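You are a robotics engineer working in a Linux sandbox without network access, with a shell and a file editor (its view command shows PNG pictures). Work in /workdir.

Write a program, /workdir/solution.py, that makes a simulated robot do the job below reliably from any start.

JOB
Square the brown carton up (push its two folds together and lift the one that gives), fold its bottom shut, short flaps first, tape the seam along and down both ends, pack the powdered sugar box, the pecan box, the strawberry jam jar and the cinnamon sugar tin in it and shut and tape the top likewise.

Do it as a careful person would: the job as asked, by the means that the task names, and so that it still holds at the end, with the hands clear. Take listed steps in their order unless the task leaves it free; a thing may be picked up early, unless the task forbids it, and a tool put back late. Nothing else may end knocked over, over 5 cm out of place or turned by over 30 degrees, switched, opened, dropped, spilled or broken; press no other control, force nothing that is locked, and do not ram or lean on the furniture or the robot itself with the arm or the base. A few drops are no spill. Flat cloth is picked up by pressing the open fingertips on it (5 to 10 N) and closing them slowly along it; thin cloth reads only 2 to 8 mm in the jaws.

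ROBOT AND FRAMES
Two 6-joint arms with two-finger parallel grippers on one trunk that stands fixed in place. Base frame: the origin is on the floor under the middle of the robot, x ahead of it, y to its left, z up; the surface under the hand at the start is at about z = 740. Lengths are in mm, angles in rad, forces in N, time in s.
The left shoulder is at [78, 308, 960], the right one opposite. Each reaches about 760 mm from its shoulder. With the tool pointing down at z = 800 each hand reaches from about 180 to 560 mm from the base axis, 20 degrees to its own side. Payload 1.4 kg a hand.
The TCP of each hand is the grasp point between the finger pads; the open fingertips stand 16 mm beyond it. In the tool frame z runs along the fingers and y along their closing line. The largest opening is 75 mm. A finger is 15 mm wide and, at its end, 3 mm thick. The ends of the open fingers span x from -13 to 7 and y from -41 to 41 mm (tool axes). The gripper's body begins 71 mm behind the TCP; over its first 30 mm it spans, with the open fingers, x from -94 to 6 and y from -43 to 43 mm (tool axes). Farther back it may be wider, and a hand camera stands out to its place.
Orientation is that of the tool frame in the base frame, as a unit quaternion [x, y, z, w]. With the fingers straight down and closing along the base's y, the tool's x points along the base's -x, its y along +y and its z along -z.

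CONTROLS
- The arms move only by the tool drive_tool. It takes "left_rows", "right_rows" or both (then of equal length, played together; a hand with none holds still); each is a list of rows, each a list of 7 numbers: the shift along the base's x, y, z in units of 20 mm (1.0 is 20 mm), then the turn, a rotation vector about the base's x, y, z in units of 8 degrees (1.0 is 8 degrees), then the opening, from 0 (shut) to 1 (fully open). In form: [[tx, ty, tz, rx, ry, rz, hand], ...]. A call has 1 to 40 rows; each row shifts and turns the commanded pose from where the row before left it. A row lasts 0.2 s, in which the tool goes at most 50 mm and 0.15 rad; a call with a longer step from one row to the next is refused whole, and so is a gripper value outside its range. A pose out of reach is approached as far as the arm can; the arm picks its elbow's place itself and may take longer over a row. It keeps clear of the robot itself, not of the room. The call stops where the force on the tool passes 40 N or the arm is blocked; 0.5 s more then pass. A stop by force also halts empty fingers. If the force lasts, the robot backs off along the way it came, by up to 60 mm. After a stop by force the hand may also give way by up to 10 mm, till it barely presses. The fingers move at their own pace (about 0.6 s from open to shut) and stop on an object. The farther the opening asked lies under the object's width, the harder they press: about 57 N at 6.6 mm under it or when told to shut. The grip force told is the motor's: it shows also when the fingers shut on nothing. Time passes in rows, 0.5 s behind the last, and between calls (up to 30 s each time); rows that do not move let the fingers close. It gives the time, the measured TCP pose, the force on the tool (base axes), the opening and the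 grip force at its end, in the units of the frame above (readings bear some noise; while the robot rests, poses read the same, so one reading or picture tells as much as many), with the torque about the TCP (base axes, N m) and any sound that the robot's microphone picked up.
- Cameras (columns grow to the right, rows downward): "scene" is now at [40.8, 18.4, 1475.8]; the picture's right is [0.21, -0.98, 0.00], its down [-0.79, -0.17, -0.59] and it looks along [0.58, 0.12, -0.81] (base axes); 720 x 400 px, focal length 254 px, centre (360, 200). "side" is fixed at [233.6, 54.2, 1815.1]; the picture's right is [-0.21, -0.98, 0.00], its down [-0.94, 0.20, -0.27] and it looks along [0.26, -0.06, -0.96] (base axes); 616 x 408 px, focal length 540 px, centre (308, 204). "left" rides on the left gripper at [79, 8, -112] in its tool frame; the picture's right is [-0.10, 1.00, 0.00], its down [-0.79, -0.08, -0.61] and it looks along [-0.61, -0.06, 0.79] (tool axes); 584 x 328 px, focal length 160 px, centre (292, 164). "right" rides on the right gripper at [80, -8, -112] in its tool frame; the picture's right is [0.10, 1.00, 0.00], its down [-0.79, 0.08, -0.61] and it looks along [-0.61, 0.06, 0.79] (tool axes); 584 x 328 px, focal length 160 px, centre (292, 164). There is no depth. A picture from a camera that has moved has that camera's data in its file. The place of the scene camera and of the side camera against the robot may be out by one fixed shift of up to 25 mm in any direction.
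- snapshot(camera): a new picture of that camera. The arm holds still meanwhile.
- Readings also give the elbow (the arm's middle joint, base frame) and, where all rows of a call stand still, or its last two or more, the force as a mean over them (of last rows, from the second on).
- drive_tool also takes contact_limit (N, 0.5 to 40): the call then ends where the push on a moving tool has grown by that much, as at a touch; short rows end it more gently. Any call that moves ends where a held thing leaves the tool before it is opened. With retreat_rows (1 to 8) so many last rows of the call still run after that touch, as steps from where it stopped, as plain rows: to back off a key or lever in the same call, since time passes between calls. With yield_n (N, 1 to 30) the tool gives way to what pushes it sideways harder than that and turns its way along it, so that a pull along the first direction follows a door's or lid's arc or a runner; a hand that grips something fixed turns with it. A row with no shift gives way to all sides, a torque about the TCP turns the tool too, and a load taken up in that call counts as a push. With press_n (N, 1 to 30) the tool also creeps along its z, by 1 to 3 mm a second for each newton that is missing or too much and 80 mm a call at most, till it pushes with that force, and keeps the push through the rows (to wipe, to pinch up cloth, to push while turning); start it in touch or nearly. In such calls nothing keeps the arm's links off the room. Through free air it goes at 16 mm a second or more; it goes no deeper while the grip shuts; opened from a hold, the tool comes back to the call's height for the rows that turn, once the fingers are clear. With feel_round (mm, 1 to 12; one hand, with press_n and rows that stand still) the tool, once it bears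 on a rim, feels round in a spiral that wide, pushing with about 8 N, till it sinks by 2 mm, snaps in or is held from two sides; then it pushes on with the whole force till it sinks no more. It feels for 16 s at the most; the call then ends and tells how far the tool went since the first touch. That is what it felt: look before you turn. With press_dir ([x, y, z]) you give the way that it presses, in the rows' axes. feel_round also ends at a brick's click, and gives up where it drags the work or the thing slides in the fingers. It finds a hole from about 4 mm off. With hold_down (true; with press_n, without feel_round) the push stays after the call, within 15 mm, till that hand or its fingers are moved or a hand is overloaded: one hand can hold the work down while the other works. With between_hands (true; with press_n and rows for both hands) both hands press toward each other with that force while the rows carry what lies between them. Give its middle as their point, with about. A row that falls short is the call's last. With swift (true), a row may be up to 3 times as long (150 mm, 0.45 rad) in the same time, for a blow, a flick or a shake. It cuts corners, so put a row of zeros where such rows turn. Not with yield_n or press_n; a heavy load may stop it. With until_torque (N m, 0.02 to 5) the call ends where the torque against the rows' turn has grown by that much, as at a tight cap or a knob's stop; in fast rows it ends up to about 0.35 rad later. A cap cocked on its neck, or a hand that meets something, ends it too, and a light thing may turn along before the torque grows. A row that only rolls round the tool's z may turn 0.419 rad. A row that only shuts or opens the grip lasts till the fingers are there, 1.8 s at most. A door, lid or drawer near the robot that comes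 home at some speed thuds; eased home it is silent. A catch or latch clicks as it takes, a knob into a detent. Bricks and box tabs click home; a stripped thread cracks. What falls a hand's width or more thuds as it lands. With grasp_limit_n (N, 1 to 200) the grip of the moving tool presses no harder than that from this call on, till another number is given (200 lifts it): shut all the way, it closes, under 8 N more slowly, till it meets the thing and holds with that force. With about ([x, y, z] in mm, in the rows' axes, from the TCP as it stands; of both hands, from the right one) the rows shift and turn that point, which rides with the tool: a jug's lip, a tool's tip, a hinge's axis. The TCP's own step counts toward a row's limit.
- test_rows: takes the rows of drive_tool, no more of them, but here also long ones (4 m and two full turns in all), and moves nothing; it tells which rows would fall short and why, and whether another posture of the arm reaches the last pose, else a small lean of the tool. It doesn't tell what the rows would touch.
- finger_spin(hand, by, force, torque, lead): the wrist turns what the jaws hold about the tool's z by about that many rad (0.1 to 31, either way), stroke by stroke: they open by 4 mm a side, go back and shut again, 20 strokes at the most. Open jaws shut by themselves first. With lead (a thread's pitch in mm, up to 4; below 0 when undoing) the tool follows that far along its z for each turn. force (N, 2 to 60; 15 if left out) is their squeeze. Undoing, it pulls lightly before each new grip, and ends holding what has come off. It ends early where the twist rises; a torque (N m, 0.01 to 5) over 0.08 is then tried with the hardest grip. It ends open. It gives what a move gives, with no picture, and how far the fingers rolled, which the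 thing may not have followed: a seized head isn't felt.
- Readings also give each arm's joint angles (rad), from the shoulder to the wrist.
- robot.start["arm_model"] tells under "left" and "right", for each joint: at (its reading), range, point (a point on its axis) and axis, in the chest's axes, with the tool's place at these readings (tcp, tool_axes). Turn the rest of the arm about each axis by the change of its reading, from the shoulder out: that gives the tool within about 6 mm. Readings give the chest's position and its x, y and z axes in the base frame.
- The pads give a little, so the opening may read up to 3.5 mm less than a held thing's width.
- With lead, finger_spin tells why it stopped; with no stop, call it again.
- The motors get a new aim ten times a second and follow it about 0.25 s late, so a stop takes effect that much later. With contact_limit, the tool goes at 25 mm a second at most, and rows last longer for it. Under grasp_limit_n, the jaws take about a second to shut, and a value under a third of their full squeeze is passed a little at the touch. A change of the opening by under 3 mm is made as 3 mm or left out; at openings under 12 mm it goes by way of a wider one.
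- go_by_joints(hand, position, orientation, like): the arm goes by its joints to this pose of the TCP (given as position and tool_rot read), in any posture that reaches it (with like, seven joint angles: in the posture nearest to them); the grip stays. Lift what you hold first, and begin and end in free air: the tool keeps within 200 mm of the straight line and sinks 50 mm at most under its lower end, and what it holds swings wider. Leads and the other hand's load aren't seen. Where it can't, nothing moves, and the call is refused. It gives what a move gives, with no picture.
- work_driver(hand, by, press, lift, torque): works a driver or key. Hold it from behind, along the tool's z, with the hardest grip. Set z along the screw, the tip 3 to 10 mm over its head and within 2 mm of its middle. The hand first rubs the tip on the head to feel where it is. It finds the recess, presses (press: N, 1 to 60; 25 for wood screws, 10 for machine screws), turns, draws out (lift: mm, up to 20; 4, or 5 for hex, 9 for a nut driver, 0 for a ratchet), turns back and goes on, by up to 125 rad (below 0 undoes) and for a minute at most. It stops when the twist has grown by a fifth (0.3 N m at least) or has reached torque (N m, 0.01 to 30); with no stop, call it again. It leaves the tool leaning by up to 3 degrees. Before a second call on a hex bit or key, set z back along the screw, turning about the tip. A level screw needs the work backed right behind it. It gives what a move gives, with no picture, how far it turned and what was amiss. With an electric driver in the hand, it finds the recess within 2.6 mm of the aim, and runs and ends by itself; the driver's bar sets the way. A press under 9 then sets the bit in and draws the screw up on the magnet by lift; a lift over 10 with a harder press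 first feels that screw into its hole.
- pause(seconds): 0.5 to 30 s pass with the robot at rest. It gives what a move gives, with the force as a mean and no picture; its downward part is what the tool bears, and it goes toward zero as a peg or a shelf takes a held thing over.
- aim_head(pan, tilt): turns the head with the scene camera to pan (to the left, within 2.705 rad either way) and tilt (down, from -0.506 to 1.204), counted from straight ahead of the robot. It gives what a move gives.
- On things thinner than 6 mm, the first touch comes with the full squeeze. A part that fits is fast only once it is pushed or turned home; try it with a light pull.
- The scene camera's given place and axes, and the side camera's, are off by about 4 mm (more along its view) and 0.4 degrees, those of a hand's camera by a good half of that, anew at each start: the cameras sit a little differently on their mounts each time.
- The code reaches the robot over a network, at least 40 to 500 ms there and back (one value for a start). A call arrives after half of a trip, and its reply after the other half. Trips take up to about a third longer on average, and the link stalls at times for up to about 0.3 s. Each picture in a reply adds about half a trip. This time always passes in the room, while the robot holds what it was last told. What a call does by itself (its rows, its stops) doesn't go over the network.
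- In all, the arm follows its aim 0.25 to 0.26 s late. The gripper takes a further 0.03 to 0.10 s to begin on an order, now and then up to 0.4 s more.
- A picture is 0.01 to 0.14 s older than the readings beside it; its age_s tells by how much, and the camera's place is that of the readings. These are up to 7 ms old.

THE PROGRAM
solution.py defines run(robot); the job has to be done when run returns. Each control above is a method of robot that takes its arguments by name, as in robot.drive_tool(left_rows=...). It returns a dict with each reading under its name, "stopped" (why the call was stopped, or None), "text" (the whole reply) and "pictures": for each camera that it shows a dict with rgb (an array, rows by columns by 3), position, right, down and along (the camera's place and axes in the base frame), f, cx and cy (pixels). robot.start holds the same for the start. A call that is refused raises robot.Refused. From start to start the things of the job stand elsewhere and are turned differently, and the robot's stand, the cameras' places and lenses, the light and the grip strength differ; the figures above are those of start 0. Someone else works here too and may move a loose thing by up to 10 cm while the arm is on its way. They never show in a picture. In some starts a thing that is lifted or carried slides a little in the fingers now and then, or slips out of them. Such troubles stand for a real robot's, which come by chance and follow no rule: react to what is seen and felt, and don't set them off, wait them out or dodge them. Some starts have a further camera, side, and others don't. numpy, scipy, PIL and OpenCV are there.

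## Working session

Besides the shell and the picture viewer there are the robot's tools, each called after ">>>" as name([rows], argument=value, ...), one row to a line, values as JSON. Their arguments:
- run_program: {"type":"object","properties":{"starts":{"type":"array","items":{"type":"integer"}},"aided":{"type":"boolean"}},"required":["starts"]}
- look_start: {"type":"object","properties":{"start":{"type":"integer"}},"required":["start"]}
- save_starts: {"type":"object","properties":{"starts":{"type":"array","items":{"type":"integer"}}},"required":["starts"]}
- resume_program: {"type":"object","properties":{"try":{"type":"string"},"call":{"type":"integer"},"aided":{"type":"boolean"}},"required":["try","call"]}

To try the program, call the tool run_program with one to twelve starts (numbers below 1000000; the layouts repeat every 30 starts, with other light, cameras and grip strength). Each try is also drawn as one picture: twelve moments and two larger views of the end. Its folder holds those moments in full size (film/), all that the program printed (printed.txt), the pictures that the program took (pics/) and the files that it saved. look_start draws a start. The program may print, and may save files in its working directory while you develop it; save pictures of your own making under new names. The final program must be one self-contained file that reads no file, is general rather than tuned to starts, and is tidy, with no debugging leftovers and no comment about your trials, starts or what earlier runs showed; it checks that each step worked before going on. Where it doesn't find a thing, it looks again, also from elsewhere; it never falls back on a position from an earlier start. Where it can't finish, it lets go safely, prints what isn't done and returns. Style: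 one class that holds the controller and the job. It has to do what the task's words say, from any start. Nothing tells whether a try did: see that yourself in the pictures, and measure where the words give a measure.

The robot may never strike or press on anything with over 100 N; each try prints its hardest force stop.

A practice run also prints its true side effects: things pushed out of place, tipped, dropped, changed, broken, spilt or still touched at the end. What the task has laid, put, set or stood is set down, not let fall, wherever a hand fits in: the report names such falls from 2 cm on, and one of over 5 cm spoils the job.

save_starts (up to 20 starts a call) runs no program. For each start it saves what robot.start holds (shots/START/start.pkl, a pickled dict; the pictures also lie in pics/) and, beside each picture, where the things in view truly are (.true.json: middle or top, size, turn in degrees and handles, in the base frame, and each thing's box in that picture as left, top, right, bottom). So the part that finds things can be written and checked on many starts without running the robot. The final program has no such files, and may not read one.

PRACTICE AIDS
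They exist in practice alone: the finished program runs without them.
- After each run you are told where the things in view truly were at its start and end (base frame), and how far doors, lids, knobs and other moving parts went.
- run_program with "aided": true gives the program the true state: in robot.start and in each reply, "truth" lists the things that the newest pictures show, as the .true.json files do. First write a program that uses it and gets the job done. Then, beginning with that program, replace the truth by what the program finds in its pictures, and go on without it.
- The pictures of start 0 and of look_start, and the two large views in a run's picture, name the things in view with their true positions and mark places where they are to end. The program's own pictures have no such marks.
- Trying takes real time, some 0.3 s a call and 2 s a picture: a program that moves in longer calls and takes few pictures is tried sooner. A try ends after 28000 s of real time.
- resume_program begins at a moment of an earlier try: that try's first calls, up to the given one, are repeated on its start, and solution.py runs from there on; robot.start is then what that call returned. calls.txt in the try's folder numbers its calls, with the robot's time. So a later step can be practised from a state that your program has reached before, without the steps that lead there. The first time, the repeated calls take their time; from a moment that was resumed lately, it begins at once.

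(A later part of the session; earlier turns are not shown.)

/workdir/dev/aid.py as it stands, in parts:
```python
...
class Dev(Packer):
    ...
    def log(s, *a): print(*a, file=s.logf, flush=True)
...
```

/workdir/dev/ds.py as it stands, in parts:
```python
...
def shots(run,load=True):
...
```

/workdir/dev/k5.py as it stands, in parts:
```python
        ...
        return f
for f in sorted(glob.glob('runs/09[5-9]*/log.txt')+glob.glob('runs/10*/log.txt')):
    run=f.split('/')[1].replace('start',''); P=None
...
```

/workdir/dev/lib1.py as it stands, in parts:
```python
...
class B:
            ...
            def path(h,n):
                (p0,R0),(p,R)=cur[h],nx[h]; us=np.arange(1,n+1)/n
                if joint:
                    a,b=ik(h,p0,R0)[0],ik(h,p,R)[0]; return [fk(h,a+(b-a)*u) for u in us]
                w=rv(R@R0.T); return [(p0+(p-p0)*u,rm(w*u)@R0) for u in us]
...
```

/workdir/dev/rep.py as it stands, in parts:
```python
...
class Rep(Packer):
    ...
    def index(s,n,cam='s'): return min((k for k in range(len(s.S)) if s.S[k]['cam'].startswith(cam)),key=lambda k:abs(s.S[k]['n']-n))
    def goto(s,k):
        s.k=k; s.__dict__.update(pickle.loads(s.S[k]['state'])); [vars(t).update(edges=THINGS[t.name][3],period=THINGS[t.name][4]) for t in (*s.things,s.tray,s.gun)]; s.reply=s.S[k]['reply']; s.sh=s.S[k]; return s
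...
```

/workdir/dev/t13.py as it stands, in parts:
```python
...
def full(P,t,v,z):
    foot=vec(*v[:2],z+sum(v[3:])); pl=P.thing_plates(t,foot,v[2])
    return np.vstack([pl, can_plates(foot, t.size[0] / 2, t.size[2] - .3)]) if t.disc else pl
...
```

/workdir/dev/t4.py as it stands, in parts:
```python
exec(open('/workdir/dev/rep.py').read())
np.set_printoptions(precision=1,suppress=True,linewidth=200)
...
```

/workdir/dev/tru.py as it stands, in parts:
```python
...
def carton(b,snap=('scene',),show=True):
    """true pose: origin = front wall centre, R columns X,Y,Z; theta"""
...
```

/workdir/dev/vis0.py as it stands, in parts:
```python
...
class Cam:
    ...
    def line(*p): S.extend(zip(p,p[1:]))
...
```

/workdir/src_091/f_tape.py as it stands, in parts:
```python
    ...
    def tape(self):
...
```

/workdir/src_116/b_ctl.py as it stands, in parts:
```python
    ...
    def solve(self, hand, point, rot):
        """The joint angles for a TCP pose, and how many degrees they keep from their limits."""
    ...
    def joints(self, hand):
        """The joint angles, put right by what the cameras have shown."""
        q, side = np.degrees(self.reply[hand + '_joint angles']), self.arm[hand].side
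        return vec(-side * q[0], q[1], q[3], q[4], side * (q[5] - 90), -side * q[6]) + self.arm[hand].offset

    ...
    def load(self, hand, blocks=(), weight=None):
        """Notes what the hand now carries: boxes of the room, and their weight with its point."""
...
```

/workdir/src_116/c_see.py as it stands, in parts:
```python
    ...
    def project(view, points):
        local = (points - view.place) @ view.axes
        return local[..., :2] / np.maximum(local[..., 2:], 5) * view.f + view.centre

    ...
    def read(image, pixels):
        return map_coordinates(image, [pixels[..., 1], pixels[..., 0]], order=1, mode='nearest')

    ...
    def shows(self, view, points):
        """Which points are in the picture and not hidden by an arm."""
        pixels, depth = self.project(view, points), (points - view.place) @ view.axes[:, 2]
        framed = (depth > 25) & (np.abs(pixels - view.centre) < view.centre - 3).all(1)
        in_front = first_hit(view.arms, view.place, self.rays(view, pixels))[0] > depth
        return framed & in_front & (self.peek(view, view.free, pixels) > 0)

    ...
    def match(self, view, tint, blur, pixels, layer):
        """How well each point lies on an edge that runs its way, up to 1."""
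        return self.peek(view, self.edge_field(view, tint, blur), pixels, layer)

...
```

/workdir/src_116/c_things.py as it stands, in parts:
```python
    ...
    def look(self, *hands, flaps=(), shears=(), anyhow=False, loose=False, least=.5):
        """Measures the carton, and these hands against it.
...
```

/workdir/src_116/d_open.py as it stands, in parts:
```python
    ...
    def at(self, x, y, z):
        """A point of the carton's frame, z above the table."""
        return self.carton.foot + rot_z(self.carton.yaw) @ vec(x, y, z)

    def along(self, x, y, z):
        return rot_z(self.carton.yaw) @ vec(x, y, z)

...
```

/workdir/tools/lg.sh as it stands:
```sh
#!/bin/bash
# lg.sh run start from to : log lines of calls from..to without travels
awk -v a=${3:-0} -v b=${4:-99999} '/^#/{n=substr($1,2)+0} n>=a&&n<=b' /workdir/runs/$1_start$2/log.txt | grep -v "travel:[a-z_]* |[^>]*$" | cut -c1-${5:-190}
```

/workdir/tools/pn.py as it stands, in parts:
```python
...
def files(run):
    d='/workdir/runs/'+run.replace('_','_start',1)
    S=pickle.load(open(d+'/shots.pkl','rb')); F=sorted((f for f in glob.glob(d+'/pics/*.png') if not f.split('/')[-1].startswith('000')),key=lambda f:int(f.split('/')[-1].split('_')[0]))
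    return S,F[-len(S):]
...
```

```bash
cd /workdir; cat > dev/y1.py <<'E'
exec(open('/workdir/dev/rep.py').read())
import re,os
out=[]
for d in sorted(glob.glob('/workdir/runs/*_start*')):
    r=os.path.basename(d)
    if int(r[:3]) not in (97,100,103,106,109,116) or not os.path.exists(d+'/shots.pkl'): continue
    L=open(d+'/log.txt').read().split('\n'); P=None
    for i,l in enumerate(L):
        m=re.match(r'   tape scene \{\} ([.#]{12})',l)
        if not m: continue
        n=int(re.match(r'\s*#(\d+)',L[i-1])[1]); P=P or Rep(r.replace('_start','_'))
        P.goto(P.index(n-1,'s')); P.gun.held=None
        try: P.look('right')
        except Exception as e: print(r,n,e); continue
        rec=dict(run=r,n=n,seen=m[1],le=L[i+1][-3:],re=L[i+2][-3:],hinge=P.carton.hinge)
        for cam in ('scene','right'):
            v=P.views[cam]; top=P.carton.hinge+6
            pts=np.array([P.at(x,0,top) for x in np.linspace(-93,93,12)]+[P.at(104*e,0,top-dn) for e in (-1,1) for dn in (11,26,42)])
            on,be=(np.median([[P.read(c,P.project(v,pts+P.along(0,y,0))) for c in cv2.split(v.light)] for y in ys],0) for ys in ((-15,-9,9,15),(-48,-40,40,48)))
            rec[cam]=(on,be,P.shows(v,pts))
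        out.append(rec)
pickle.dump(out,open('/workdir/dev/tape.pkl','wb')); print(len(out))
E
time timeout 560 python3 dev/y1.py 2>&1 | tail
```

```text
207
real	1m19.962s
user	2m36.941s
sys	0m1.051s
```

```bash
cd /workdir; cat > dev/y2.py <<'E'
import pickle,numpy as np,cv2
D=pickle.load(open('/workdir/dev/tape.pkl','rb'))
im=np.full((520,1500,3),255,np.uint8)
first={}
for r in D:
    on,be,sh=r['scene']; d=on-be
    for k in range(12):
        red,g,b=d[:,k]; s=r['seen'][k]=='#'
        col=(0,0,255) if s else (255,0,0)
        if '148' in r['run'] and not s and r['n']>380: col=(0,170,0)
        for j,(x,y) in enumerate(((red-g,b-g),(red-g,g),(red,b))):
            sx,sy=(1500,800) if j<2 else (1000,400)
            cv2.circle(im,(int(j*500+150+x*sx),int(260-y*sy*(.6 if j==0 else 1))),1,col,-1)
for j in range(3):
    cv2.line(im,(j*500+150,0),(j*500+150,520),(180,180,180)); cv2.line(im,(j*500,260),(j*500+480,260),(180,180,180))
cv2.imwrite('/workdir/view/a.png',im)
np.set_printoptions(precision=2,suppress=True,linewidth=200)
r=[r for r in D if '148' in r['run']][1]; print(r['scene'][0]-r['scene'][1]); print(np.exp(r['scene'][0]).round()-50); print(r['right'][0]-r['right'][1], r['right'][2].astype(int))
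from collections import Counter
print(Counter((r['seen'],r['le'],r['re']) for r in D).most_common())
E
python3 dev/y2.py
```

```text
[[ 0.09  0.05  0.04  0.05  0.06  0.07  0.08  0.08  0.06  0.06  0.06  0.06  0.1   0.09  0.09  0.08  0.05  0.02]
 [ 0.1   0.05  0.03  0.03  0.01 -0.01 -0.03 -0.05 -0.08 -0.09 -0.09 -0.1   0.01 -0.03 -0.01 -0.09 -0.07 -0.01]
 [ 0.12  0.07  0.04  0.01 -0.05 -0.12 -0.19 -0.28 -0.37 -0.44 -0.51 -0.57 -0.16 -0.25 -0.19 -0.53 -0.42 -0.12]]
[[255. 255. 255. 255. 255. 255. 254. 251. 247. 243. 239. 237. 185. 178. 180. 237. 235. 232.]
 [203. 201. 198. 194. 187. 180. 173. 167. 161. 156. 153. 150. 123. 114. 117. 151. 154. 162.]
 [140. 136. 131. 124. 112. 100.  88.  75.  65.  55.  47.  41.  53.  42.  47.  44.  54.  74.]]
[[ 0.02  0.03  0.05  0.07  0.13  0.15  0.1   0.05  0.03  0.02  0.03  0.04 -0.01 -0.26 -0.02  0.09  0.08  0.06]
 [ 0.03  0.01 -0.   -0.02  0.    0.02  0.01  0.01 -0.01 -0.01  0.   -0.05 -0.01 -0.25 -0.02 -0.03 -0.04 -0.04]
 [ 0.05  0.03 -0.01 -0.07 -0.12 -0.15 -0.17 -0.1  -0.07 -0.08 -0.05 -0.16 -0.02 -0.19 -0.02 -0.35 -0.32 -0.31]] [0 0 0 0 0 1 1 1 1 1 1 1 0 0 0 1 1 1]
[(('############', '###', '###'), 80), (('....########', '...', '###'), 62), (('...#########', '...', '###'), 11), (('......######', '...', '###'), 9), (('....########', '###', '###'), 8), (('......######', '...', '...'), 7), (('.....#######', '...', '###'), 3), (('#########..#', '###', '###'), 3), (('...#########', '...', '.##'), 3), (('############', '.##', '.##'), 3), (('########....', '###', '...'), 2), (('#########..#', '###', '#..'), 2), (('######......', '###', '...'), 2), (('############', '.##', '###'), 2), (('#########...', '###', '...'), 2), (('#########...', '###', '#..'), 2), (('.......#####', '...', '...'), 1), (('#########.##', '###', '###'), 1), (('###########.',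 '###', '###'), 1), (('.....#######', '...', '...'), 1), (('######..###.', '###', '###'), 1), (('########....', '###', '.##'), 1)]
```

View /workdir/view/a.png

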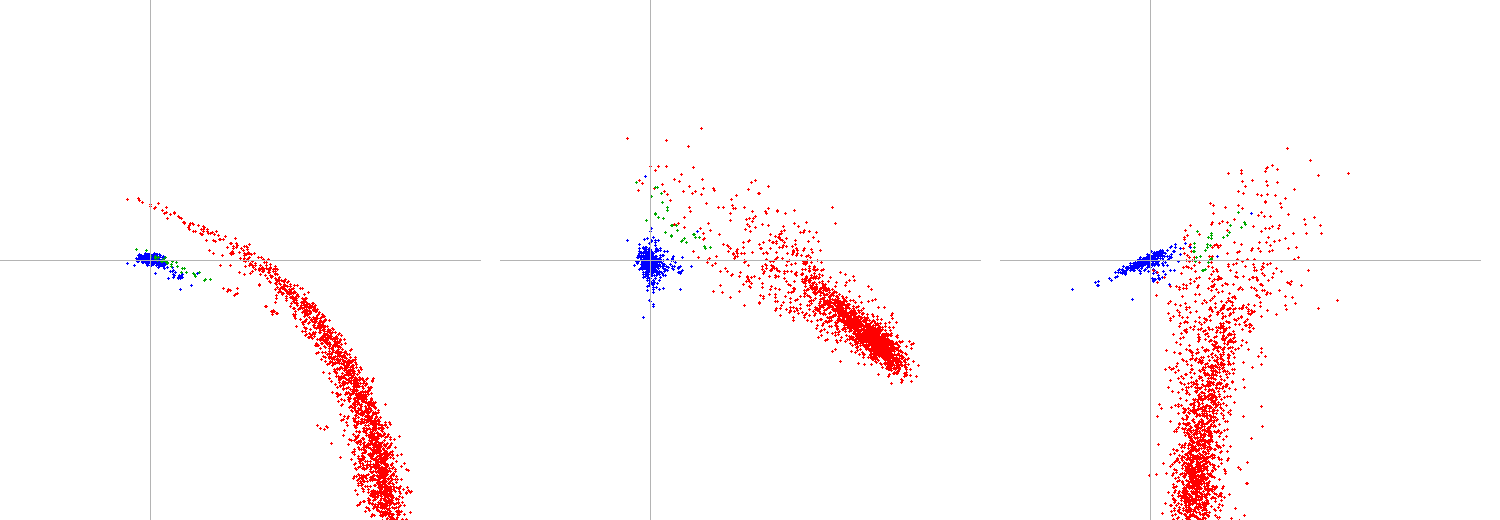

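```bash
cd /workdir; cat > dev/y3.py <<'E'
import pickle,numpy as np
D=pickle.load(open('/workdir/dev/tape.pkl','rb'))
np.set_printoptions(precision=2,suppress=True,linewidth=200)
def old(on,be):
    r,g,b=on-be; return r-g+.75*np.maximum(0,b-g)
def new(on,be):
    r,g,b=on-be; return (old(on,be)>.045)|((np.exp(on[0])-50>251)&(r>.03))
S=lambda t:''.join('.#'[int(x)] for x in t)
for r in D:
    on,be,sh=r['scene']; a=(old(on,be)>.045)&sh; b=new(on,be)&sh
    o2,b2,s2=r['right']; c=(old(o2,b2)>.045)&s2
    if (a!=b)[:15].any() or (c&~a)[6:12].any(): print(r['run'],r['n'],S(a[:15]),S(b[:15]),'R',''.join('.#'[int(x)] if s else ' ' for x,s in zip(c,s2)))
m=np.array([np.exp(r['scene'][1][0,:12].max())-50 for r in D]); print('card red',np.quantile(m,[.5,.9,.97,1]))
E
python3 dev/y3.py; tools/lg.sh 116 143 760 1000 175 | grep "==\|!!\|tape [sr]\|roll_end:\(7\|10\|13\)\|roll_seam:\(6\|10\)\|bring_to_spot:10" | cut -c1-165
```

```text
103_start63 399 ########....### ########....### R       ###...   ...
106_start40 232 .......#####... .......#####... R    .#.######   ...
106_start40 397 #########..#### #########..#### R    ..#####..   #..
106_start40 459 #########..#### #########..#### R    #####.###   #..
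106_start40 515 #########..#### #########..#### R    #######..   ###
106_start40 548 #########..#### #########..#### R     ######..   ###
106_start40 584 #########..#### #########..#### R     ######..   ###
106_start40 617 #########.##### #########.##### R     ######.#   ###
106_start41 1040 ###########.### ###########.### R        #####   ###
106_start42 1061 ######..###.### ######..###.### R      #..####   ###
106_start68 371 ######......### ######......### R     ###.....   ...
106_start68 389 ######......### ######......### R    ####.....   ...
116_start143 810 #########...### #########...### R      ####..#   ...
116_start143 913 #########...### #########...### R      #####..   ...
116_start143 956 #########...### #########...### R       ####..   #..
116_start143 1023 #########...### #########...### R ##.#######.....#..
116_start148 301 .....#######... ....########... R       ######   ###
116_start148 396 ....########### ############### R      ##....#   ###
116_start148 472 ....########### ############### R       .#####   ###
116_start148 547 ....########### ############### R      #######   ###
116_start148 620 ....########### ############### R       ..####   ###
116_start148 696 ....########### ############### R       .#####   ###
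116_start148 770 ....########### ############### R       ######   ###
116_start148 844 ....########### ############### R       ######   ###
116_start148 919 ....########### ############### R      #######   ###
card red [196.86 236.53 241.52 253.55]
== tape the top 1 (call 760)
   tape scene {} ...#########
   tape scene {'end': -1} ...
   tape right {'end': 1} ###
#777 bring_to_spot:10 l(-82,-32,79) e(-9,8,-10) F(8,0,-2) w0 r(73,-10,85) e(-3,-8,4) F(-4,0,1) w0 | c 423,-251,57 yaw -153 th 88 
#799 bring_to_spot:10 l(-45,103,82) e(4,5,-7) F(0,-6,-1) w0 r(-14,-109,82) e(-7,1,1) F(0,4,2) w0 | c 423,-250,57 yaw -62 th 88 
!! TROUBLE the carton does not show as it should
== find the carton again 0 (call 806)
== tape the top 2 (call 807)
   tape scene {} #########...
   tape scene {'end': -1} ###
   tape right {'end': 1} ...
#836 roll_end:7 l(-109,1,85) e(-5,1,-2) F(13,0,-4) w0 r(103,-6,-17) e(-12,-6,5) F(-7,1,-1) w22 R(114,-16,-17) | c 413,-263,57 yaw -60 th 88 
#838 roll_end:10 r(114,-1,-32) e(-1,-5,2) F(-8,1,-1) w22 R(114,-13,-28) | c 413,-265,57 yaw -60 th 88 
#840 roll_end:13 r(115,0,-48) e(0,-6,3) F(-8,1,-2) w22 R(115,-12,-45) | c 412,-265,57 yaw -60 th 88 
   tape scene {} .
#851 roll_seam:6 r(90,-9,5) e(-5,-14,-6) F(0,1,-7) w22 R(80,-18,12) | c 412,-266,57 yaw -60 th 88 
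#855 roll_seam:10 r(-31,-4,5) e(-16,-17,-6) F(-1,1,-7) w22 R(-38,-16,11) | c 412,-266,57 yaw -60 th 88 
   tape scene {} ..
#864 roll_seam:6 r(89,-11,3) e(-6,-17,-8) F(0,2,-11) w22 R(82,-21,11) | c 412,-266,57 yaw -60 th 88 
#868 roll_seam:10 r(-32,-5,3) e(-17,-20,-8) F(-1,1,-9) w22 R(-37,-17,11) | c 412,-266,57 yaw -60 th 88 
   tape scene {} ..
#877 roll_seam:6 r(90,-11,3) e(-5,-17,-8) F(0,1,-10) w22 R(80,-21,12) | c 412,-266,57 yaw -60 th 88 
#881 roll_seam:10 r(-28,-3,5) e(-13,-19,-6) F(-1,2,-11) w22 R(-37,-17,12) | c 412,-266,57 yaw -60 th 88 
   tape scene {} ..
#890 roll_seam:6 r(85,-9,3) e(-10,-16,-8) F(0,1,-10) w22 R(78,-20,12) | c 412,-266,57 yaw -60 th 88 
#894 roll_seam:10 r(-30,-4,4) e(-15,-19,-7) F(-1,1,-10) w22 R(-38,-16,12) | c 412,-266,57 yaw -60 th 88 
   tape scene {} ..
!! TROUBLE no tape shows on the end of the seam
== find the carton again 1 (call 909)
== tape the top 3 (call 910)
   tape scene {} #########...
   tape scene {'end': -1} ###
   tape right {'end': 1} ...
#939 roll_end:7 l(-112,0,81) e(-8,0,-6) F(15,0,-4) w0 r(115,-8,-19) e(0,-10,0) F(-9,2,0) w22 R(113,-17,-11) | c 412,-266,57 yaw -60 th 88   >>heard: rip  >>stopped i
!! TROUBLE stopped in row 5 (left hand): the arm was blocked (hand on something outside)
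== find the carton again 2 (call 952)
== tape the top 4 (call 953)
   tape scene {} #########...
   tape scene {'end': -1} ###
   tape right {'end': 1} #..
#983 roll_end:7 l(-111,3,80) e(-7,3,-7) F(8,0,-1) w0 r(101,4,-15) e(-14,6,3) F(-5,-1,-1) w22 R(110,33,4) | c 413,-268,57 yaw -59 th 88 
#985 roll_end:10 r(6,-10,-6) e(-109,-6,28) F(-1,-1,-4) w22 R(-13,22,11) | c 424,-289,57 yaw -59 th 88 
!! TROUBLE the roller has slipped off the end wall
== find the carton again 3 (call 999)
== tape the top 5 (call 1000)
```

```bash
cd /workdir; grep -n "reach\|go_by" runs/116_start143/log.txt | cut -c1-300; grep -c go_by runs/116_start143/calls.txt; tools/lg.sh 116 143 797 858 175 | cut -c1-175
```

```text
0
#797 bring_to_spot:8 l(112,45,86) e(8,3,-3) F(-1,-1,0) w0 r(-112,4,83) e(-8,4,2) F(3,0,-5) w0 | c 423,-250,57 yaw -154 th 88 
#798 bring_to_spot:9 l(109,45,85) e(5,3,-4) F(-5,-1,0) w0 r(-110,5,84) e(-6,5,3) F(7,0,-5) w0 | c 423,-251,57 yaw -153 th 88 
#799 bring_to_spot:10 l(-45,103,82) e(4,5,-7) F(0,-6,-1) w0 r(-14,-109,82) e(-7,1,1) F(0,4,2) w0 | c 423,-250,57 yaw -62 th 88 
  #800 look s45 err(-8,-4,0,-2) 
#801 bring_to_spot:19 l(102,46,80) e(7,-6,-9) F(-8,0,-3) w0 r(-110,30,83) e(6,6,2) F(3,0,2) w0 | c 413,-258,57 yaw -61 th 88 
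!! TROUBLE the carton does not show as it should
#803 let_go:withdraw r(-142,62,180) e(1,7,2) F(0,-1,1) w0 | c 412,-263,57 yaw -60 th 88 
#804 let_go:withdraw l(191,42,139) e(0,0,1) F(-1,0,-1) w0 | c 412,-263,57 yaw -60 th 88 
== find the carton again 0 (call 806)
  #807 look s57 err(-8,-3,0,-1) n=90/90 f=84/90
== tape the top 2 (call 807)
  #810 look s54 r61 r(198,55,94)d(3,3,0) err(7,3,0,-1) 
   tape scene {} #########...
   tape scene {'end': -1} ###
   tape right {'end': 1} ...
  #815 look_at tape  r78/75 d(0,5,-3) (5,-8,0)
#816 take_gun:8 r(405,-245,77) e(-4,-4,4) F(1,1,-1) w75 | c 412,-263,57 yaw -61 th 88 
  #819 look_at tape  r75/75 d(7,-2,-4) (6,-8,0)
#820 take_gun:11 r(416,-240,44) e(3,0,11) F(0,0,0) w75 
#821 take_gun:14 r(421,-236,52) e(7,4,19) F(1,0,-3) w23 
#822 take_gun:22 r(397,-246,53) e(-2,-2,9) F(-2,0,1) w22 R(482,-65,36) | c 413,-263,58 yaw -60 th 88 
  #824 hold (2,0,6) (0,-9,-1)
  #831 look s46 l71 r(136,-3,-16)d(-1,0,1) l(-144,-2,90)d(-1,-1,-1) R(138,-10,-14) err(9,4,-1,-1) 
#833 roll_end:4 l(-114,0,86) e(-3,0,-1) F(3,0,-2) w0 r(118,-3,-11) e(-4,-3,7) F(0,1,-2) w22 R(119,-12,-9) | c 412,-263,57 yaw -60 th 88 
  #834 look s48 r(119,0,-9)d(0,3,1) R(119,-12,-9) err(9,3,0,0) 
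#835 roll_end:6 l(-111,0,82) e(-7,0,-5) F(7,0,-5) w0 r(114,-4,-17) e(-1,-4,5) F(0,1,-1) w22 R(115,-16,-16) | c 413,-263,57 yaw -60 th 88 
#836 roll_end:7 l(-109,1,85) e(-5,1,-2) F(13,0,-4) w0 r(103,-6,-17) e(-12,-6,5) F(-7,1,-1) w22 R(114,-16,-17) | c 413,-263,57 yaw -60 th 88 
  #837 look s46 r(108,-6,-15)d(3,0,2) R(114,-16,-17) err(7,3,0,0) 
#838 roll_end:10 r(114,-1,-32) e(-1,-5,2) F(-8,1,-1) w22 R(114,-13,-28) | c 413,-265,57 yaw -60 th 88 
  #839 look s52 r(113,-2,-32)d(1,-2,0) R(114,-13,-28) err(8,3,0,0) 
#840 roll_end:13 r(115,0,-48) e(0,-6,3) F(-8,1,-2) w22 R(115,-12,-45) | c 412,-265,57 yaw -60 th 88 
#841 roll_end:14 l(-120,0,89) e(-1,0,2) F(3,0,-2) w0 r(130,1,-37) e(-5,-4,5) F(0,0,0) w22 R(119,-11,-34) | c 412,-266,57 yaw -60 th 88 
#842 roll_end:16 l(-164,0,89) e(0,0,2) F(2,0,-2) w0 r(120,2,70) e(-5,-3,10) F(0,1,-1) w22 R(110,-14,73) | c 412,-266,57 yaw -60 th 88 
  #843 look s54 R(109,-14,73) err(7,3,0,-1) 
   tape scene {} .
  #844 hold (3,0,4) (0,-10,-1)
  #849 look s56 r(87,-9,38)d(-1,-5,-2) R(80,-18,41) err(8,3,0,-1) 
#851 roll_seam:6 r(90,-9,5) e(-5,-14,-6) F(0,1,-7) w22 R(80,-18,12) | c 412,-266,57 yaw -60 th 88 
  #852 look s54 r(90,-9,5)d(0,0,0) R(80,-18,12) err(8,3,0,-1) 
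#853 roll_seam:9 r(22,-6,6) e(-18,-17,-5) F(0,1,-7) w22 R(12,-15,12) | c 412,-266,57 yaw -60 th 88 
  #854 look s52 r(19,-3,5)d(-2,3,-1) R(12,-15,12) err(8,3,0,-1) 
#855 roll_seam:10 r(-31,-4,5) e(-16,-17,-6) F(-1,1,-7) w22 R(-38,-16,11) | c 412,-266,57 yaw -60 th 88 
#856 roll_seam:11 r(121,4,65) e(-4,-4,5) F(0,1,0) w22 R(112,-8,72) | c 412,-266,57 yaw -60 th 88 
  #857 look s54 R(112,-8,72) err(7,3,0,-1) 
   tape scene {} ..
  #858 hold (3,0,3) (0,-10,-1)
  #863 look s54 r(91,-4,31)d(0,0,0) R(85,-18,37) err(8,3,0,-1) 
```

```bash
cd /workdir; grep -n ">>stop" runs/116_start143/log.txt | cut -c1-330; grep "take_gun:\(8\|11\|14\|22\)\|set_gun:12" runs/116_start143/log.txt | sed 's/ F(.*//' | awk '{printf "%s %s %s; ", $1, substr($2,10), $4}'; echo; grep -c ">>stop" runs/116_start*/log.txt
```

```text
572:#939 roll_end:7 l(-112,0,81) e(-8,0,-6) F(15,0,-4) w0 r(115,-8,-19) e(0,-10,0) F(-9,2,0) w22 R(113,-17,-11) | c 412,-266,57 yaw -60 th 88   >>heard: rip  >>stopped in row 5 (left hand): the arm was blocked (hand on something outside); the commanded pose is now the m
#31 8 e(-1,-1,-1); #33 11 e(-2,-1,-1); #34 14 e(0,2,0); #35 22 e(0,6,10); #43 2 e(1,0,3); #242 8 e(-1,1,1); #247 11 e(5,1,8); #248 14 e(6,2,8); #249 22 e(0,2,7); #319 2 e(-1,1,5); #365 8 e(0,0,5); #370 11 e(2,0,7); #371 14 e(3,0,8); #372 22 e(0,0,0); #420 2 e(-2,-3,5); #686 8 e(-2,0,5); #691 11 e(1,1,9); #692 14 e(3,1,10); #693 22 e(-1,1,10); #760 2 e(-3,-1,8); #816 8 e(-4,-4,4); #820 11 e(3,0,11); #821 14 e(7,4,19); #822 22 e(-2,-2,9); #908 2 e(-4,1,7); #919 8 e(-4,-4,4); #924 11 e(13,-1,24); #925 14 e(12,0,24); #926 22 e(-1,0,8); #951 2 e(-3,2,6); #962 8 e(-6,-3,0); #967 11 e(9,6,20); #968 14 e(10,8,22); #969 22 e(-16,5,-15); #998 2 e(-6,-8,-1); #1029 8 e(-10,3,-1); #1034 11 e(-2,1,6); #1035 14 e(1,1,8);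 #1036 22 e(-3,3,7); #1097 2 e(-4,2,8); #1125 8 e(-6,1,-3); #1130 11 e(-8,1,-4); #1131 14 e(-2,0,0); #1132 22 e(1,4,14); #1139 2 e(-2,-3,0); 
runs/116_start140/log.txt:0
runs/116_start141/log.txt:0
runs/116_start142/log.txt:0
runs/116_start143/log.txt:1
runs/116_start144/log.txt:1
runs/116_start145/log.txt:0
runs/116_start146/log.txt:0
runs/116_start147/log.txt:1
runs/116_start148/log.txt:0
runs/116_start149/log.txt:0
```

```bash
cd /workdir; for s in 140 141 142 144 145 146 147 149; do echo -n "$s: "; grep "take_gun:\(11\)\|set_gun:12" runs/116_start$s/log.txt | sed 's/ F(.*//' | awk '{printf "%s%s ", substr($2,1,1), substr($4,2)}'; echo; done; cat > dev/y4.py <<'E'
exec(open('/workdir/dev/rep.py').read())
np.set_printoptions(precision=1,suppress=True,linewidth=200)
P=Rep(sys.argv[1])
for k,sh in enumerate(P.S):
    if sh['cam']=='right' and sh['who'].startswith(sys.argv[2]) and int(sys.argv[3])<=sh['n']<=int(sys.argv[4]):
        P.goto(k); a=P.arm['right']; qc=P.solve('right',*a.command)[0]
        print(sh['n'],'read',P.joints('right')-a.offset,'cmd-read',qc-(P.joints('right')-a.offset),'aim-read',a.q-P.joints('right'),'trim',a.trim)
print(a.offset, P.gun.foot, P.gun.yaw, P.gun.rest)
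E
python3 dev/y4.py 116_143 look_at 230 1140
```

```text
140: t(2,1,1) s(3,0,5) t(5,-1,6) s(0,-1,-1) t(-2,-1,-2) s(-1,-7,-5) t(0,-2,1) s(-2,2,1) t(-2,0,-2) s(-3,2,2) t(4,0,5) s(-3,1,1) t(-4,2,-4) s(-1,0,1) 
141: t(1,-3,1) s(0,2,1) t(2,-1,1) s(0,1,0) t(0,0,-2) s(-1,1,-1) t(3,2,-1) s(2,3,-1) t(-1,2,-1) s(0,3,-2) t(1,-1,-3) s(2,1,-2) 
142: t(0,0,0) s(2,0,2) t(-2,2,1) s(0,-1,1) t(0,0,2) s(1,-1,1) t(2,0,4) s(2,1,4) t(-1,2,2) s(1,-1,5) t(-1,1,1) s(1,-1,7) 
144: t(-3,-3,-3) s(3,-2,1) t(0,0,-1) s(1,4,1) t(0,-2,-1) s(-2,3,0) t(1,0,2) t(0,0,3) s(0,0,2) t(2,0,2) s(1,0,2) t(1,-3,-1) s(0,0,0) t(-9,0,-8) s(0,2,3) 
145: t(-1,-1,-1) s(0,-1,1) t(-1,1,1) s(-1,1,2) t(-1,0,0) s(1,-1,2) t(3,1,2) s(-2,2,2) t(2,1,3) s(-1,1,6) t(-5,0,-3) s(-2,1,3) 
146: t(1,1,2) s(0,1,1) t(5,-1,4) s(1,0,1) t(3,-1,0) s(8,-8,-2) t(2,-1,2) s(5,0,5) t(5,-2,4) s(-1,-1,2) t(1,0,2) s(-1,0,1) 
147: t(0,2,2) s(0,1,2) t(6,2,6) s(0,-1,5) t(0,-2,1) s(1,0,3) t(5,1,5) t(1,0,3) s(0,-3,1) t(4,0,6) s(-2,-1,2) t(1,-2,4) s(-1,1,3) 
149: t(3,3,4) s(-1,1,0) t(2,0,3) s(-2,-1,0) t(-1,0,0) s(-1,-1,2) t(3,-1,4) s(-2,1,0) t(0,0,2) s(-2,-1,-1) t(2,-2,3) s(-2,-2,-1) t(-3,-3,-1) s(-3,-3,0) 
241 read [-62.   61.6  49.9  62.2  22.9 110.5] cmd-read [ 0.3  2.  -1.3  0.9  1.1 -0.8] aim-read [-0.1  0.1  0.1 -0.3 -0.1  0. ] trim [ 0.   0.4 -0.3  0.   0.2  0. ]
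246 read [-62.3  65.7  48.5  60.   23.2 108.8] cmd-read [-0.2  2.2 -2.7  1.7  0.9 -0.2] aim-read [-0.1 -0.1  0.2 -0.2 -0.1 -0.1] trim [ 0.   0.7 -1.9  0.6  0.1  0. ]
364 read [-62.1  61.6  50.3  62.7  22.7 110.6] cmd-read [-0.3  1.5 -1.5  0.7  1.1  0.9] aim-read [ 0.1  0.  -0.5 -0.5  0.1  0. ] trim [0. 0. 0. 0. 0. 0.]
369 read [-62.   68.4  40.7  63.6  23.  107.8] cmd-read [-0.2 -1.7 -1.3 -1.2  0.9 -0.5] aim-read [-0.2  0.7  0.8  0.1  0.   0.3] trim [ 0.   0.  -1.1  0.   0.   0. ]
453 read [ 46.1  41.   80.9  63.7 -11.3 -67.7] cmd-read [-0.7  1.8 -1.2 -1.3 -1.   0.7] aim-read [ 0.   0.   0.2 -0.   0.  -0.2] trim [-0.4  0.4 -0.3  0.   0.   0. ]
458 read [ 46.   44.1  85.2  55.8 -11.1 -68. ] cmd-read [-0.6  1.6 -1.1 -0.8 -1.  -0.7] aim-read [0.1 0.3 0.  0.5 0.  0.1] trim [-0.4  0.  -0.2  0.   0.   0. ]
502 read [ 45.9  54.   60.1  76.   -7.9 -43.5] cmd-read [-0.6  1.5 -2.  -0.8 -1.  -0.6] aim-read [ 0.   0.1 -0.2  0.5  0.   0.3] trim [-0.3  0.  -0.8  0.   0.   0. ]
507 read [ 45.9  54.9  65.8  69.   -7.8 -42.9] cmd-read [-0.3  2.4 -1.7  1.4  0.6 -0.4] aim-read [ 0.1  0.9 -0.2  0.1  0.1  0.5] trim [-0.3  0.  -0.5  0.   0.   0. ]
555 read [ 45.6  53.8  60.6  75.6  -7.9 -43.5] cmd-read [-0.5  2.4 -2.1  1.1 -0.9 -0.6] aim-read [ 0.1  0.2  0.2 -0.2  0.1  0.3] trim [-0.3  0.8 -1.2  0.   0.   0. ]
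559 read [ 45.6  55.5  67.4  67.9  -7.7 -42.1] cmd-read [-0.6  2.6 -2.4  1.3  0.9 -0.9] aim-read [-0.  -0.1 -0.1 -0.2  0.1 -0. ] trim [-0.3  1.2 -1.3  0.2  0.   0. ]
582 read [ 54.6  58.3  51.3  76.5 -10.7 -69.1] cmd-read [-0.7  1.8 -1.5  0.8  0.8 -0.8] aim-read [ 0.  -0.1 -0.5 -0.5 -0.2  0. ] trim [-0.4  0.4  0.   0.   0.   0. ]
587 read [ 54.3  58.5  59.1  67.3 -11.1 -69.5] cmd-read [-0.6  2.5 -2.3  1.1 -1.  -0.7] aim-read [ 0.   0.1  0.3 -0.2  0.2  0.2] trim [-0.3  1.  -1.6  0.  -0.2  0. ]
685 read [-61.9  61.6  49.9  62.5  23.1 110.3] cmd-read [ 0.7  2.5 -1.7  0.5  0.9  1.3] aim-read [-0.  -0.   0.2 -0.7 -0.1  0.4] trim [ 0.4  1.  -0.8  0.   0.   0. ]
690 read [-62.   64.9  49.8  58.9  23.2 109.5] cmd-read [ 0.4  3.  -1.7 -0.1  0.8  1. ] aim-read [-0.   1.5 -2.6  1.2 -0.1  0.1] trim [0.3 0.  0.  0.  0.  0. ]
815 read [-62.1  59.8  52.4  61.9  23.2 110.1] cmd-read [ 0.5 -0.7 -1.5  1.3  0.9  1.1] aim-read [ 0.1  1.7 -2.5  0.  -0.1  0.2] trim [0. 0. 0. 0. 0. 0.]
819 read [-60.5  55.   70.1  35.4  19.2 108.1] cmd-read [ 0.5  3.1 -2.6  1.2  1.1  1.2] aim-read [-0.1 -0.1  0.4 -0.3  0.1  0.1] trim [ 0.4  1.7 -1.9  0.2  0.   0.2]
918 read [-62.   60.2  50.8  62.3  22.7 110.1] cmd-read [ 0.4  2.7 -1.9  0.9 -0.6  0.8] aim-read [ 0.   1.2 -0.8 -0.3  0.4 -0. ] trim [0. 0. 0. 0. 0. 0.]
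923 read [-61.6  68.9  42.1  63.2  23.3 107.8] cmd-read [-0.3  3.2 -4.   1.8  1.2 -0. ] aim-read [ 0.1 -0.3  0.4 -0.3 -0.1  0. ] trim [ 0.   2.  -3.3  0.9  0.2  0. ]
961 read [-62.   61.3  53.   62.   22.9 109.6] cmd-read [-1.   5.5 -8.1  5.3  2.3 -2.4] aim-read [ 0.1  0.  -3.   0.1  0.   0. ] trim [-0.8  4.  -4.   4.   1.2 -1.5]
966 read [-60.6  52.1  71.4  36.3  19.7 105.7] cmd-read [-0.5  4.6 -6.4  4.7  2.4 -2.3] aim-read [-0.2  3.1 -1.4 -0.5 -0.1  0.2] trim [ 0.   0.  -4.   3.9  1.4 -1.6]
1028 read [-61.8  61.   53.7  61.4  22.9 109.5] cmd-read [-0.8  5.8 -8.7  5.8  2.3 -2.4] aim-read [-0.   0.3 -3.6  0.6 -0.1  0.3] trim [-0.4  4.  -4.   4.   1.3 -1.8]
1033 read [-62.1  69.8  44.9  62.8  22.7 107.4] cmd-read [ -0.9   6.3 -11.3   7.1   2.4  -2.5] aim-read [-0.1  0.8 -6.2  1.9  0.4  0.1] trim [-0.5  4.  -4.   4.   1.1 -1.7]
1124 read [-61.1  57.2  55.   53.   41.3 -65.2] cmd-read [ 0.6 -2.3  0.6 -2.1 -2.5  1.1] aim-read [-0.1  0.1 -0.4 -0.8 -0.1  0.2] trim [ 0.3  0.   0.   0.  -1.3  0. ]
1129 read [-60.7  60.1  56.8  48.9  41.8 -66.2] cmd-read [ 0.5 -2.3  0.  -1.9 -1.7  1. ] aim-read [-0.1  0.1 -0.9  0.1 -0.2 -0.2] trim [ 0.3  0.   0.  -0.7 -0.5  0.3]
[-0.1  1.1 -1.2 -0.3 -2.  -0.4] [ 455.7 -710.5  740. ] 11.4575292342513 (array([ 455., -715.,  740.]), 9.962059236815328)
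```

```bash
cd /workdir && wc -l src/*.py && cat src/f_tape.py
```

```text
   258 src/a_head.py
   379 src/b_ctl.py
   258 src/c_see.py
   321 src/c_things.py
   344 src/d_open.py
   165 src/e_flaps.py
   209 src/f_tape.py
    99 src/g_flip.py
   156 src/h_pack.py
    91 src/z_main.py
  2280 total

    # ------------------------------------------------------------------ taping

    def on_gun(self, up, grip, **otherwise):
        """The right hand round the tape gun's handle, or so far over it."""
        gun = changed(self.gun, **otherwise)
        point = gun.foot + rot_z(gun.yaw) @ gun.hold.point + vec(-.08, .08, 1) * up
        return way(point, rot_z(gun.yaw) @ gun.hold.rot, grip=grip, force=ZERO)

    def aim_at_gun(self, holds, places):
        """Chooses a hold in which the arm can take the gun and bring it to some places (foot, yaw).

        The hand turns and leans on the handle as far as the arm needs; the jaws will turn the gun along.
        """
        def option(lean, turn, hold):
            twisted = way(hold.point + UP * abs(lean) / 4, rot_z(turn) @ rot_x(lean) @ hold.rot)
            return (hold, twisted), [self.on_gun(70, OPEN, hold=twisted),
                                     *(self.on_gun(30, 0, hold=hold, foot=foot, yaw=yaw) for foot, yaw in places)]

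        options = (option(*choice) for choice in product((0, -14, -26), (0, -6, 6, -12, 12, -18, -24), holds))
        hold, self.gun.hold = self.choose('right', options, enough=9)[1]
        return hold

    def take_gun(self, holds, lift, *places):
        """Comes down over the gun's handle, looking twice, grips it and lifts it."""
        gun = self.gun
        gun.seen, hold = False, self.aim_at_gun(holds, places)
        self.travel('right', self.on_gun(70, OPEN))
        if self.look_at(gun, 'right') > 45:
            raise Trouble('the tape gun has been moved')
        self.aim_at_gun([hold], ())
        self.go(12, right=[self.on_gun(70, OPEN), self.on_gun(40, OPEN)])
        if self.look_at(gun, 'right') > 25:
            raise Trouble('the tape gun has been moved')
        self.go(10, right=[self.on_gun(38, OPEN), self.on_gun(0, OPEN)])
        if gun.home is None:
            gun.home = self.arm['right'].q - self.arm['right'].offset, hold
        self.go(rows=5, right=way(grip=0), squeeze=200)
        if abs(self.width('right') - 22) > 6:
            raise Trouble('the right fingers have missed the tape gun')
        gun.held, gun.hold = 'right', hold
        gun.foot, gun.yaw = self.gun_place(self.aim('right').point, self.aim('right').rot, hold)
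        axes = rot_z(gun.yaw)
        weight = 4.5, gun.foot + axes @ vec(20, -5, 25)
        self.load('right', [block(gun.foot, axes, *part) for part in GUN_PARTS], weight)
        self.go(12, right=self.on_gun(lift, 0))

    @staticmethod
    def gun_place(point, rot, hold):
        """Where the gun lies (foot, yaw) when the tool has this pose on it."""
        yaw = atan2(*(rot @ hold.rot.T)[1::-1, 0])
        return vec(*(point - rot_z(yaw) @ hold.point)[:2], TABLE), yaw

    def set_gun(self, place, lift):
        """Carries the gun to a place (foot, yaw) at this height, and sets it down."""
        self.gun.foot, self.gun.yaw = place
        if np.linalg.norm(self.aim('right').point - self.on_gun(lift, 0).point) > 190:
            self.travel('right', self.on_gun(130, 0), 30)
        self.go(12, right=[self.on_gun(lift, 0), self.on_gun(8, 0)])
        self.settle('right')
        self.go(3, right=self.on_gun(-2, 0))
        self.load('right')
        self.gun.held, self.gun.seen = None, True
        self.go(rows=3, right=self.on_gun(0, 0))
        self.go(rows=4, right=way(grip=OPEN))
        self.go(15, right=self.on_gun(110, OPEN))

    def move_gun(self, place):
        if not self.gun.held:
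            self.take_gun(MOVING_HOLDS, 30, place)
        self.set_gun(place, 30)

    def choose_rest(self):
        """A place for the gun that is clear of the work, and turned so that the wrist can take it for taping."""
        x, y = self.gun.foot[:2]
        y = np.clip(np.clip(self.tray.foot[1] - 730, -715, -595), y - 150, y)
        foot = vec(min(np.clip(x, 470, 530), self.edge + 225, y + 1170), y, TABLE)
        self.gun.rest = foot, atan2(foot[1] + 260, foot[0] - 100) + 62

    def gun_ready(self):
        """Whether the gun is in the hand, at its rest, or no longer needed."""
        gun = self.gun
        return (gun.held or self.sealed == 2
                or math.dist(gun.foot, gun.rest[0]) < 35 and abs(wrap(gun.yaw - gun.rest[1])) < 12)

    def ready_gun(self):
        self.move_gun(self.gun.rest)
        self.park('right')
        self.look()

    def return_gun(self):
        if self.gun.held:
            self.set_gun(self.gun.rest, 40)

    def put_gun_back(self):
        """Lays the gun where the arm first took it."""
        q, hold = self.gun.home
        self.move_gun(self.gun_place(*self.forward('right', q + self.arm['right'].offset)[:2], hold))
        self.gun.seen = False
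        if self.look_at(self.gun, 'right') > 25:
            raise Trouble('the tape gun does not lie in its place')
        self.park(*HANDS)
        self.gun.done = self.gun.seen = True

    def on_seam(self, x, z, lean, push=0., press=0.):
        """The gun's roller in the seam's plane, z above the shut flaps, the handle leaning to the right."""
        axes, hold = frame(self.along(0, -1, 0), self.along(-sin(lean), 0, -cos(lean))), self.gun.hold
        return way(self.at(x, self.veer + .6 * press, self.carton.hinge + 6 + z), axes @ hold.rot,
                   (ROLLER - hold.point) @ hold.rot, 0, self.along(push, 0, -press))

    def backstop(self, out=0., push=0.):
        """The left fingertips on the left end wall, across from the roller."""
        return way(self.at(-104 - out, 0, self.carton.hinge - 22), self.tool(0, 62, 180), TIP, 0,
                   self.along(push, 0, 0))

    def roll(self, pace, *stops, **others):
        """Takes the roller through stops in the seam's plane, and then measures where it has got to."""
        self.go(pace, right=[self.on_seam(*stop) for stop in stops], **others)
        self.look('right')
        self.veer = np.clip(self.veer - .7 * self.place_of('right')[1], -9, 9)

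    def bring_gun(self, *stop, **others):
        """Brings the roller to a stop, with a new grip on the gun if it has turned in the fingers."""
        self.veer = 0
        for last in (False, True):
            if not self.gun.held:
                self.take_gun([TAPING_HOLD], 130)
            if np.linalg.norm(self.aim('right').point - self.on_seam(*stop).point) > 45:
                self.travel('right', self.on_seam(*stop), 30)
            if self.check_hold() < 14 or last:
                return self.line_up(right=self.on_seam(*stop), **others)
            self.return_gun()

    def roll_seam(self, end, harder=0):
        """Rolls tape from the seam's right end; starts farther out, or presses harder, till it shows there."""
        self.look()
        x, press = 84 if self.tape_shows('scene', [93])[0] else 95, 6.5 + harder
        for _ in range(4):
            self.bring_gun(x, 34, 5)
            self.roll(3, (x, 11, 5), (x, 11, 5, 0, press))
            if self.place_of('right')[2] < self.carton.hinge:
                raise Trouble('the roller has slipped off the carton')
            self.roll(4, (x, 11, 5, -1, press), ((x + end) / 2, 11, 5, -1, press))
            self.go(4, right=self.on_seam(end, 11, 5, -1, press))
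            self.go(8, right=[self.on_seam(end, 11, 5), self.on_seam(end, 45, 5), self.on_seam(125, 60, 5)])
            self.look()
            inner, outer = self.tape_shows('scene', (76, 93))
            if inner and outer:
                return
            x, press, end = (x + 5, press, 60) if inner else (84 if outer else x, min(11, press + 2), end)
        raise Trouble('no tape shows on the end of the seam')

    def feel_depth(self, x):
        """Learns how far off the scene camera's depth is from the roller's touch on the end wall, which is at x."""
        miss = self.place_of('right')[0] - x
        if abs(miss) < 15:
            self.depth = np.clip(self.depth - 1.1 * miss, -14, 14)
            self.sight_roller(self.views['scene'])

    def roll_end(self, harder):
        """Rolls tape down the right end wall while the left hand backs the carton."""
        push, top, low = 6 + harder, -18 + harder / 2, -50 - harder
        self.bring_gun(145, top, 10, left=self.backstop(40))
        self.roll(5, (122, top, 10), left=self.backstop(7))
        top -= np.clip(self.place_of('right')[2] - self.carton.hinge - top - 9, 0, 6)
        self.go(3, right=self.on_seam(115, top, 10), left=self.backstop())
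        self.roll(4, (115, top, 10, -push / 2), (115, top, 10, -push),
                  left=[self.backstop(0, push / 2), self.backstop(0, push)])
        self.feel_depth(115)
        self.roll(3, (115, top + 2, 10, -push), (115, -34, 10, -push, 1))
        if self.place_of('right')[0] < 90:
            raise Trouble('the roller has slipped off the end wall')
        self.go(3, right=self.on_seam(115, low, 10, -push, 1))
        self.go(5, right=[self.on_seam(116, -47, 10), self.on_seam(135, -42, 10)],
                left=[self.backstop(), self.backstop(15)])
        self.go(12, right=[self.on_seam(135, 30, 7), self.on_seam(125, 60, 5)], left=self.backstop(60))

    def inspect_tape(self):
        """Whether there is tape on the left end, the seam's left and right part, and the right end."""
        hinge = self.carton.hinge
        options = ((None, [way(self.at(x, 55, hinge + z), self.tool(heading, tilt, heading + 180), grip=OPEN)])
                   for z, x, heading, tilt in product((-15, 15), (200, 185), (120, 100, 80), (22, 30, 38)))
        self.park('left')
        self.travel('right', self.choose('right', options, self.room(), 0, 25)[2][0])
        self.look('right')
        seam = self.tape_shows('scene', np.linspace(-93, 93, 12))
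        return (self.tape_shows('scene', end=-1).all(), seam[:6].all(), seam[6:].all(),
                self.tape_shows('right', end=1).all())

    def tape_further(self):
        """Tapes what is bare on the right; when all is taped there, first turns the carton half round."""
        end = seam = False
        if not self.gun.held or self.astray(30, 9):
            self.return_gun()
            self.centre_shut()
            left_end, left, seam, end = self.inspect_tape()
            if left_end and left and seam and end:
                self.sealed, self.folded = self.sealed + 1, []
                return
            if seam and end:
                self.bring_to_spot(1)
                self.centre_shut()
                end, seam = left_end, left
        harder = max(0, self.attempt - 1) % 3 * 1.5
        if not end:
            self.roll_end(harder)
        if not seam:
            self.roll_seam(-15, harder)
        self.return_gun()
```

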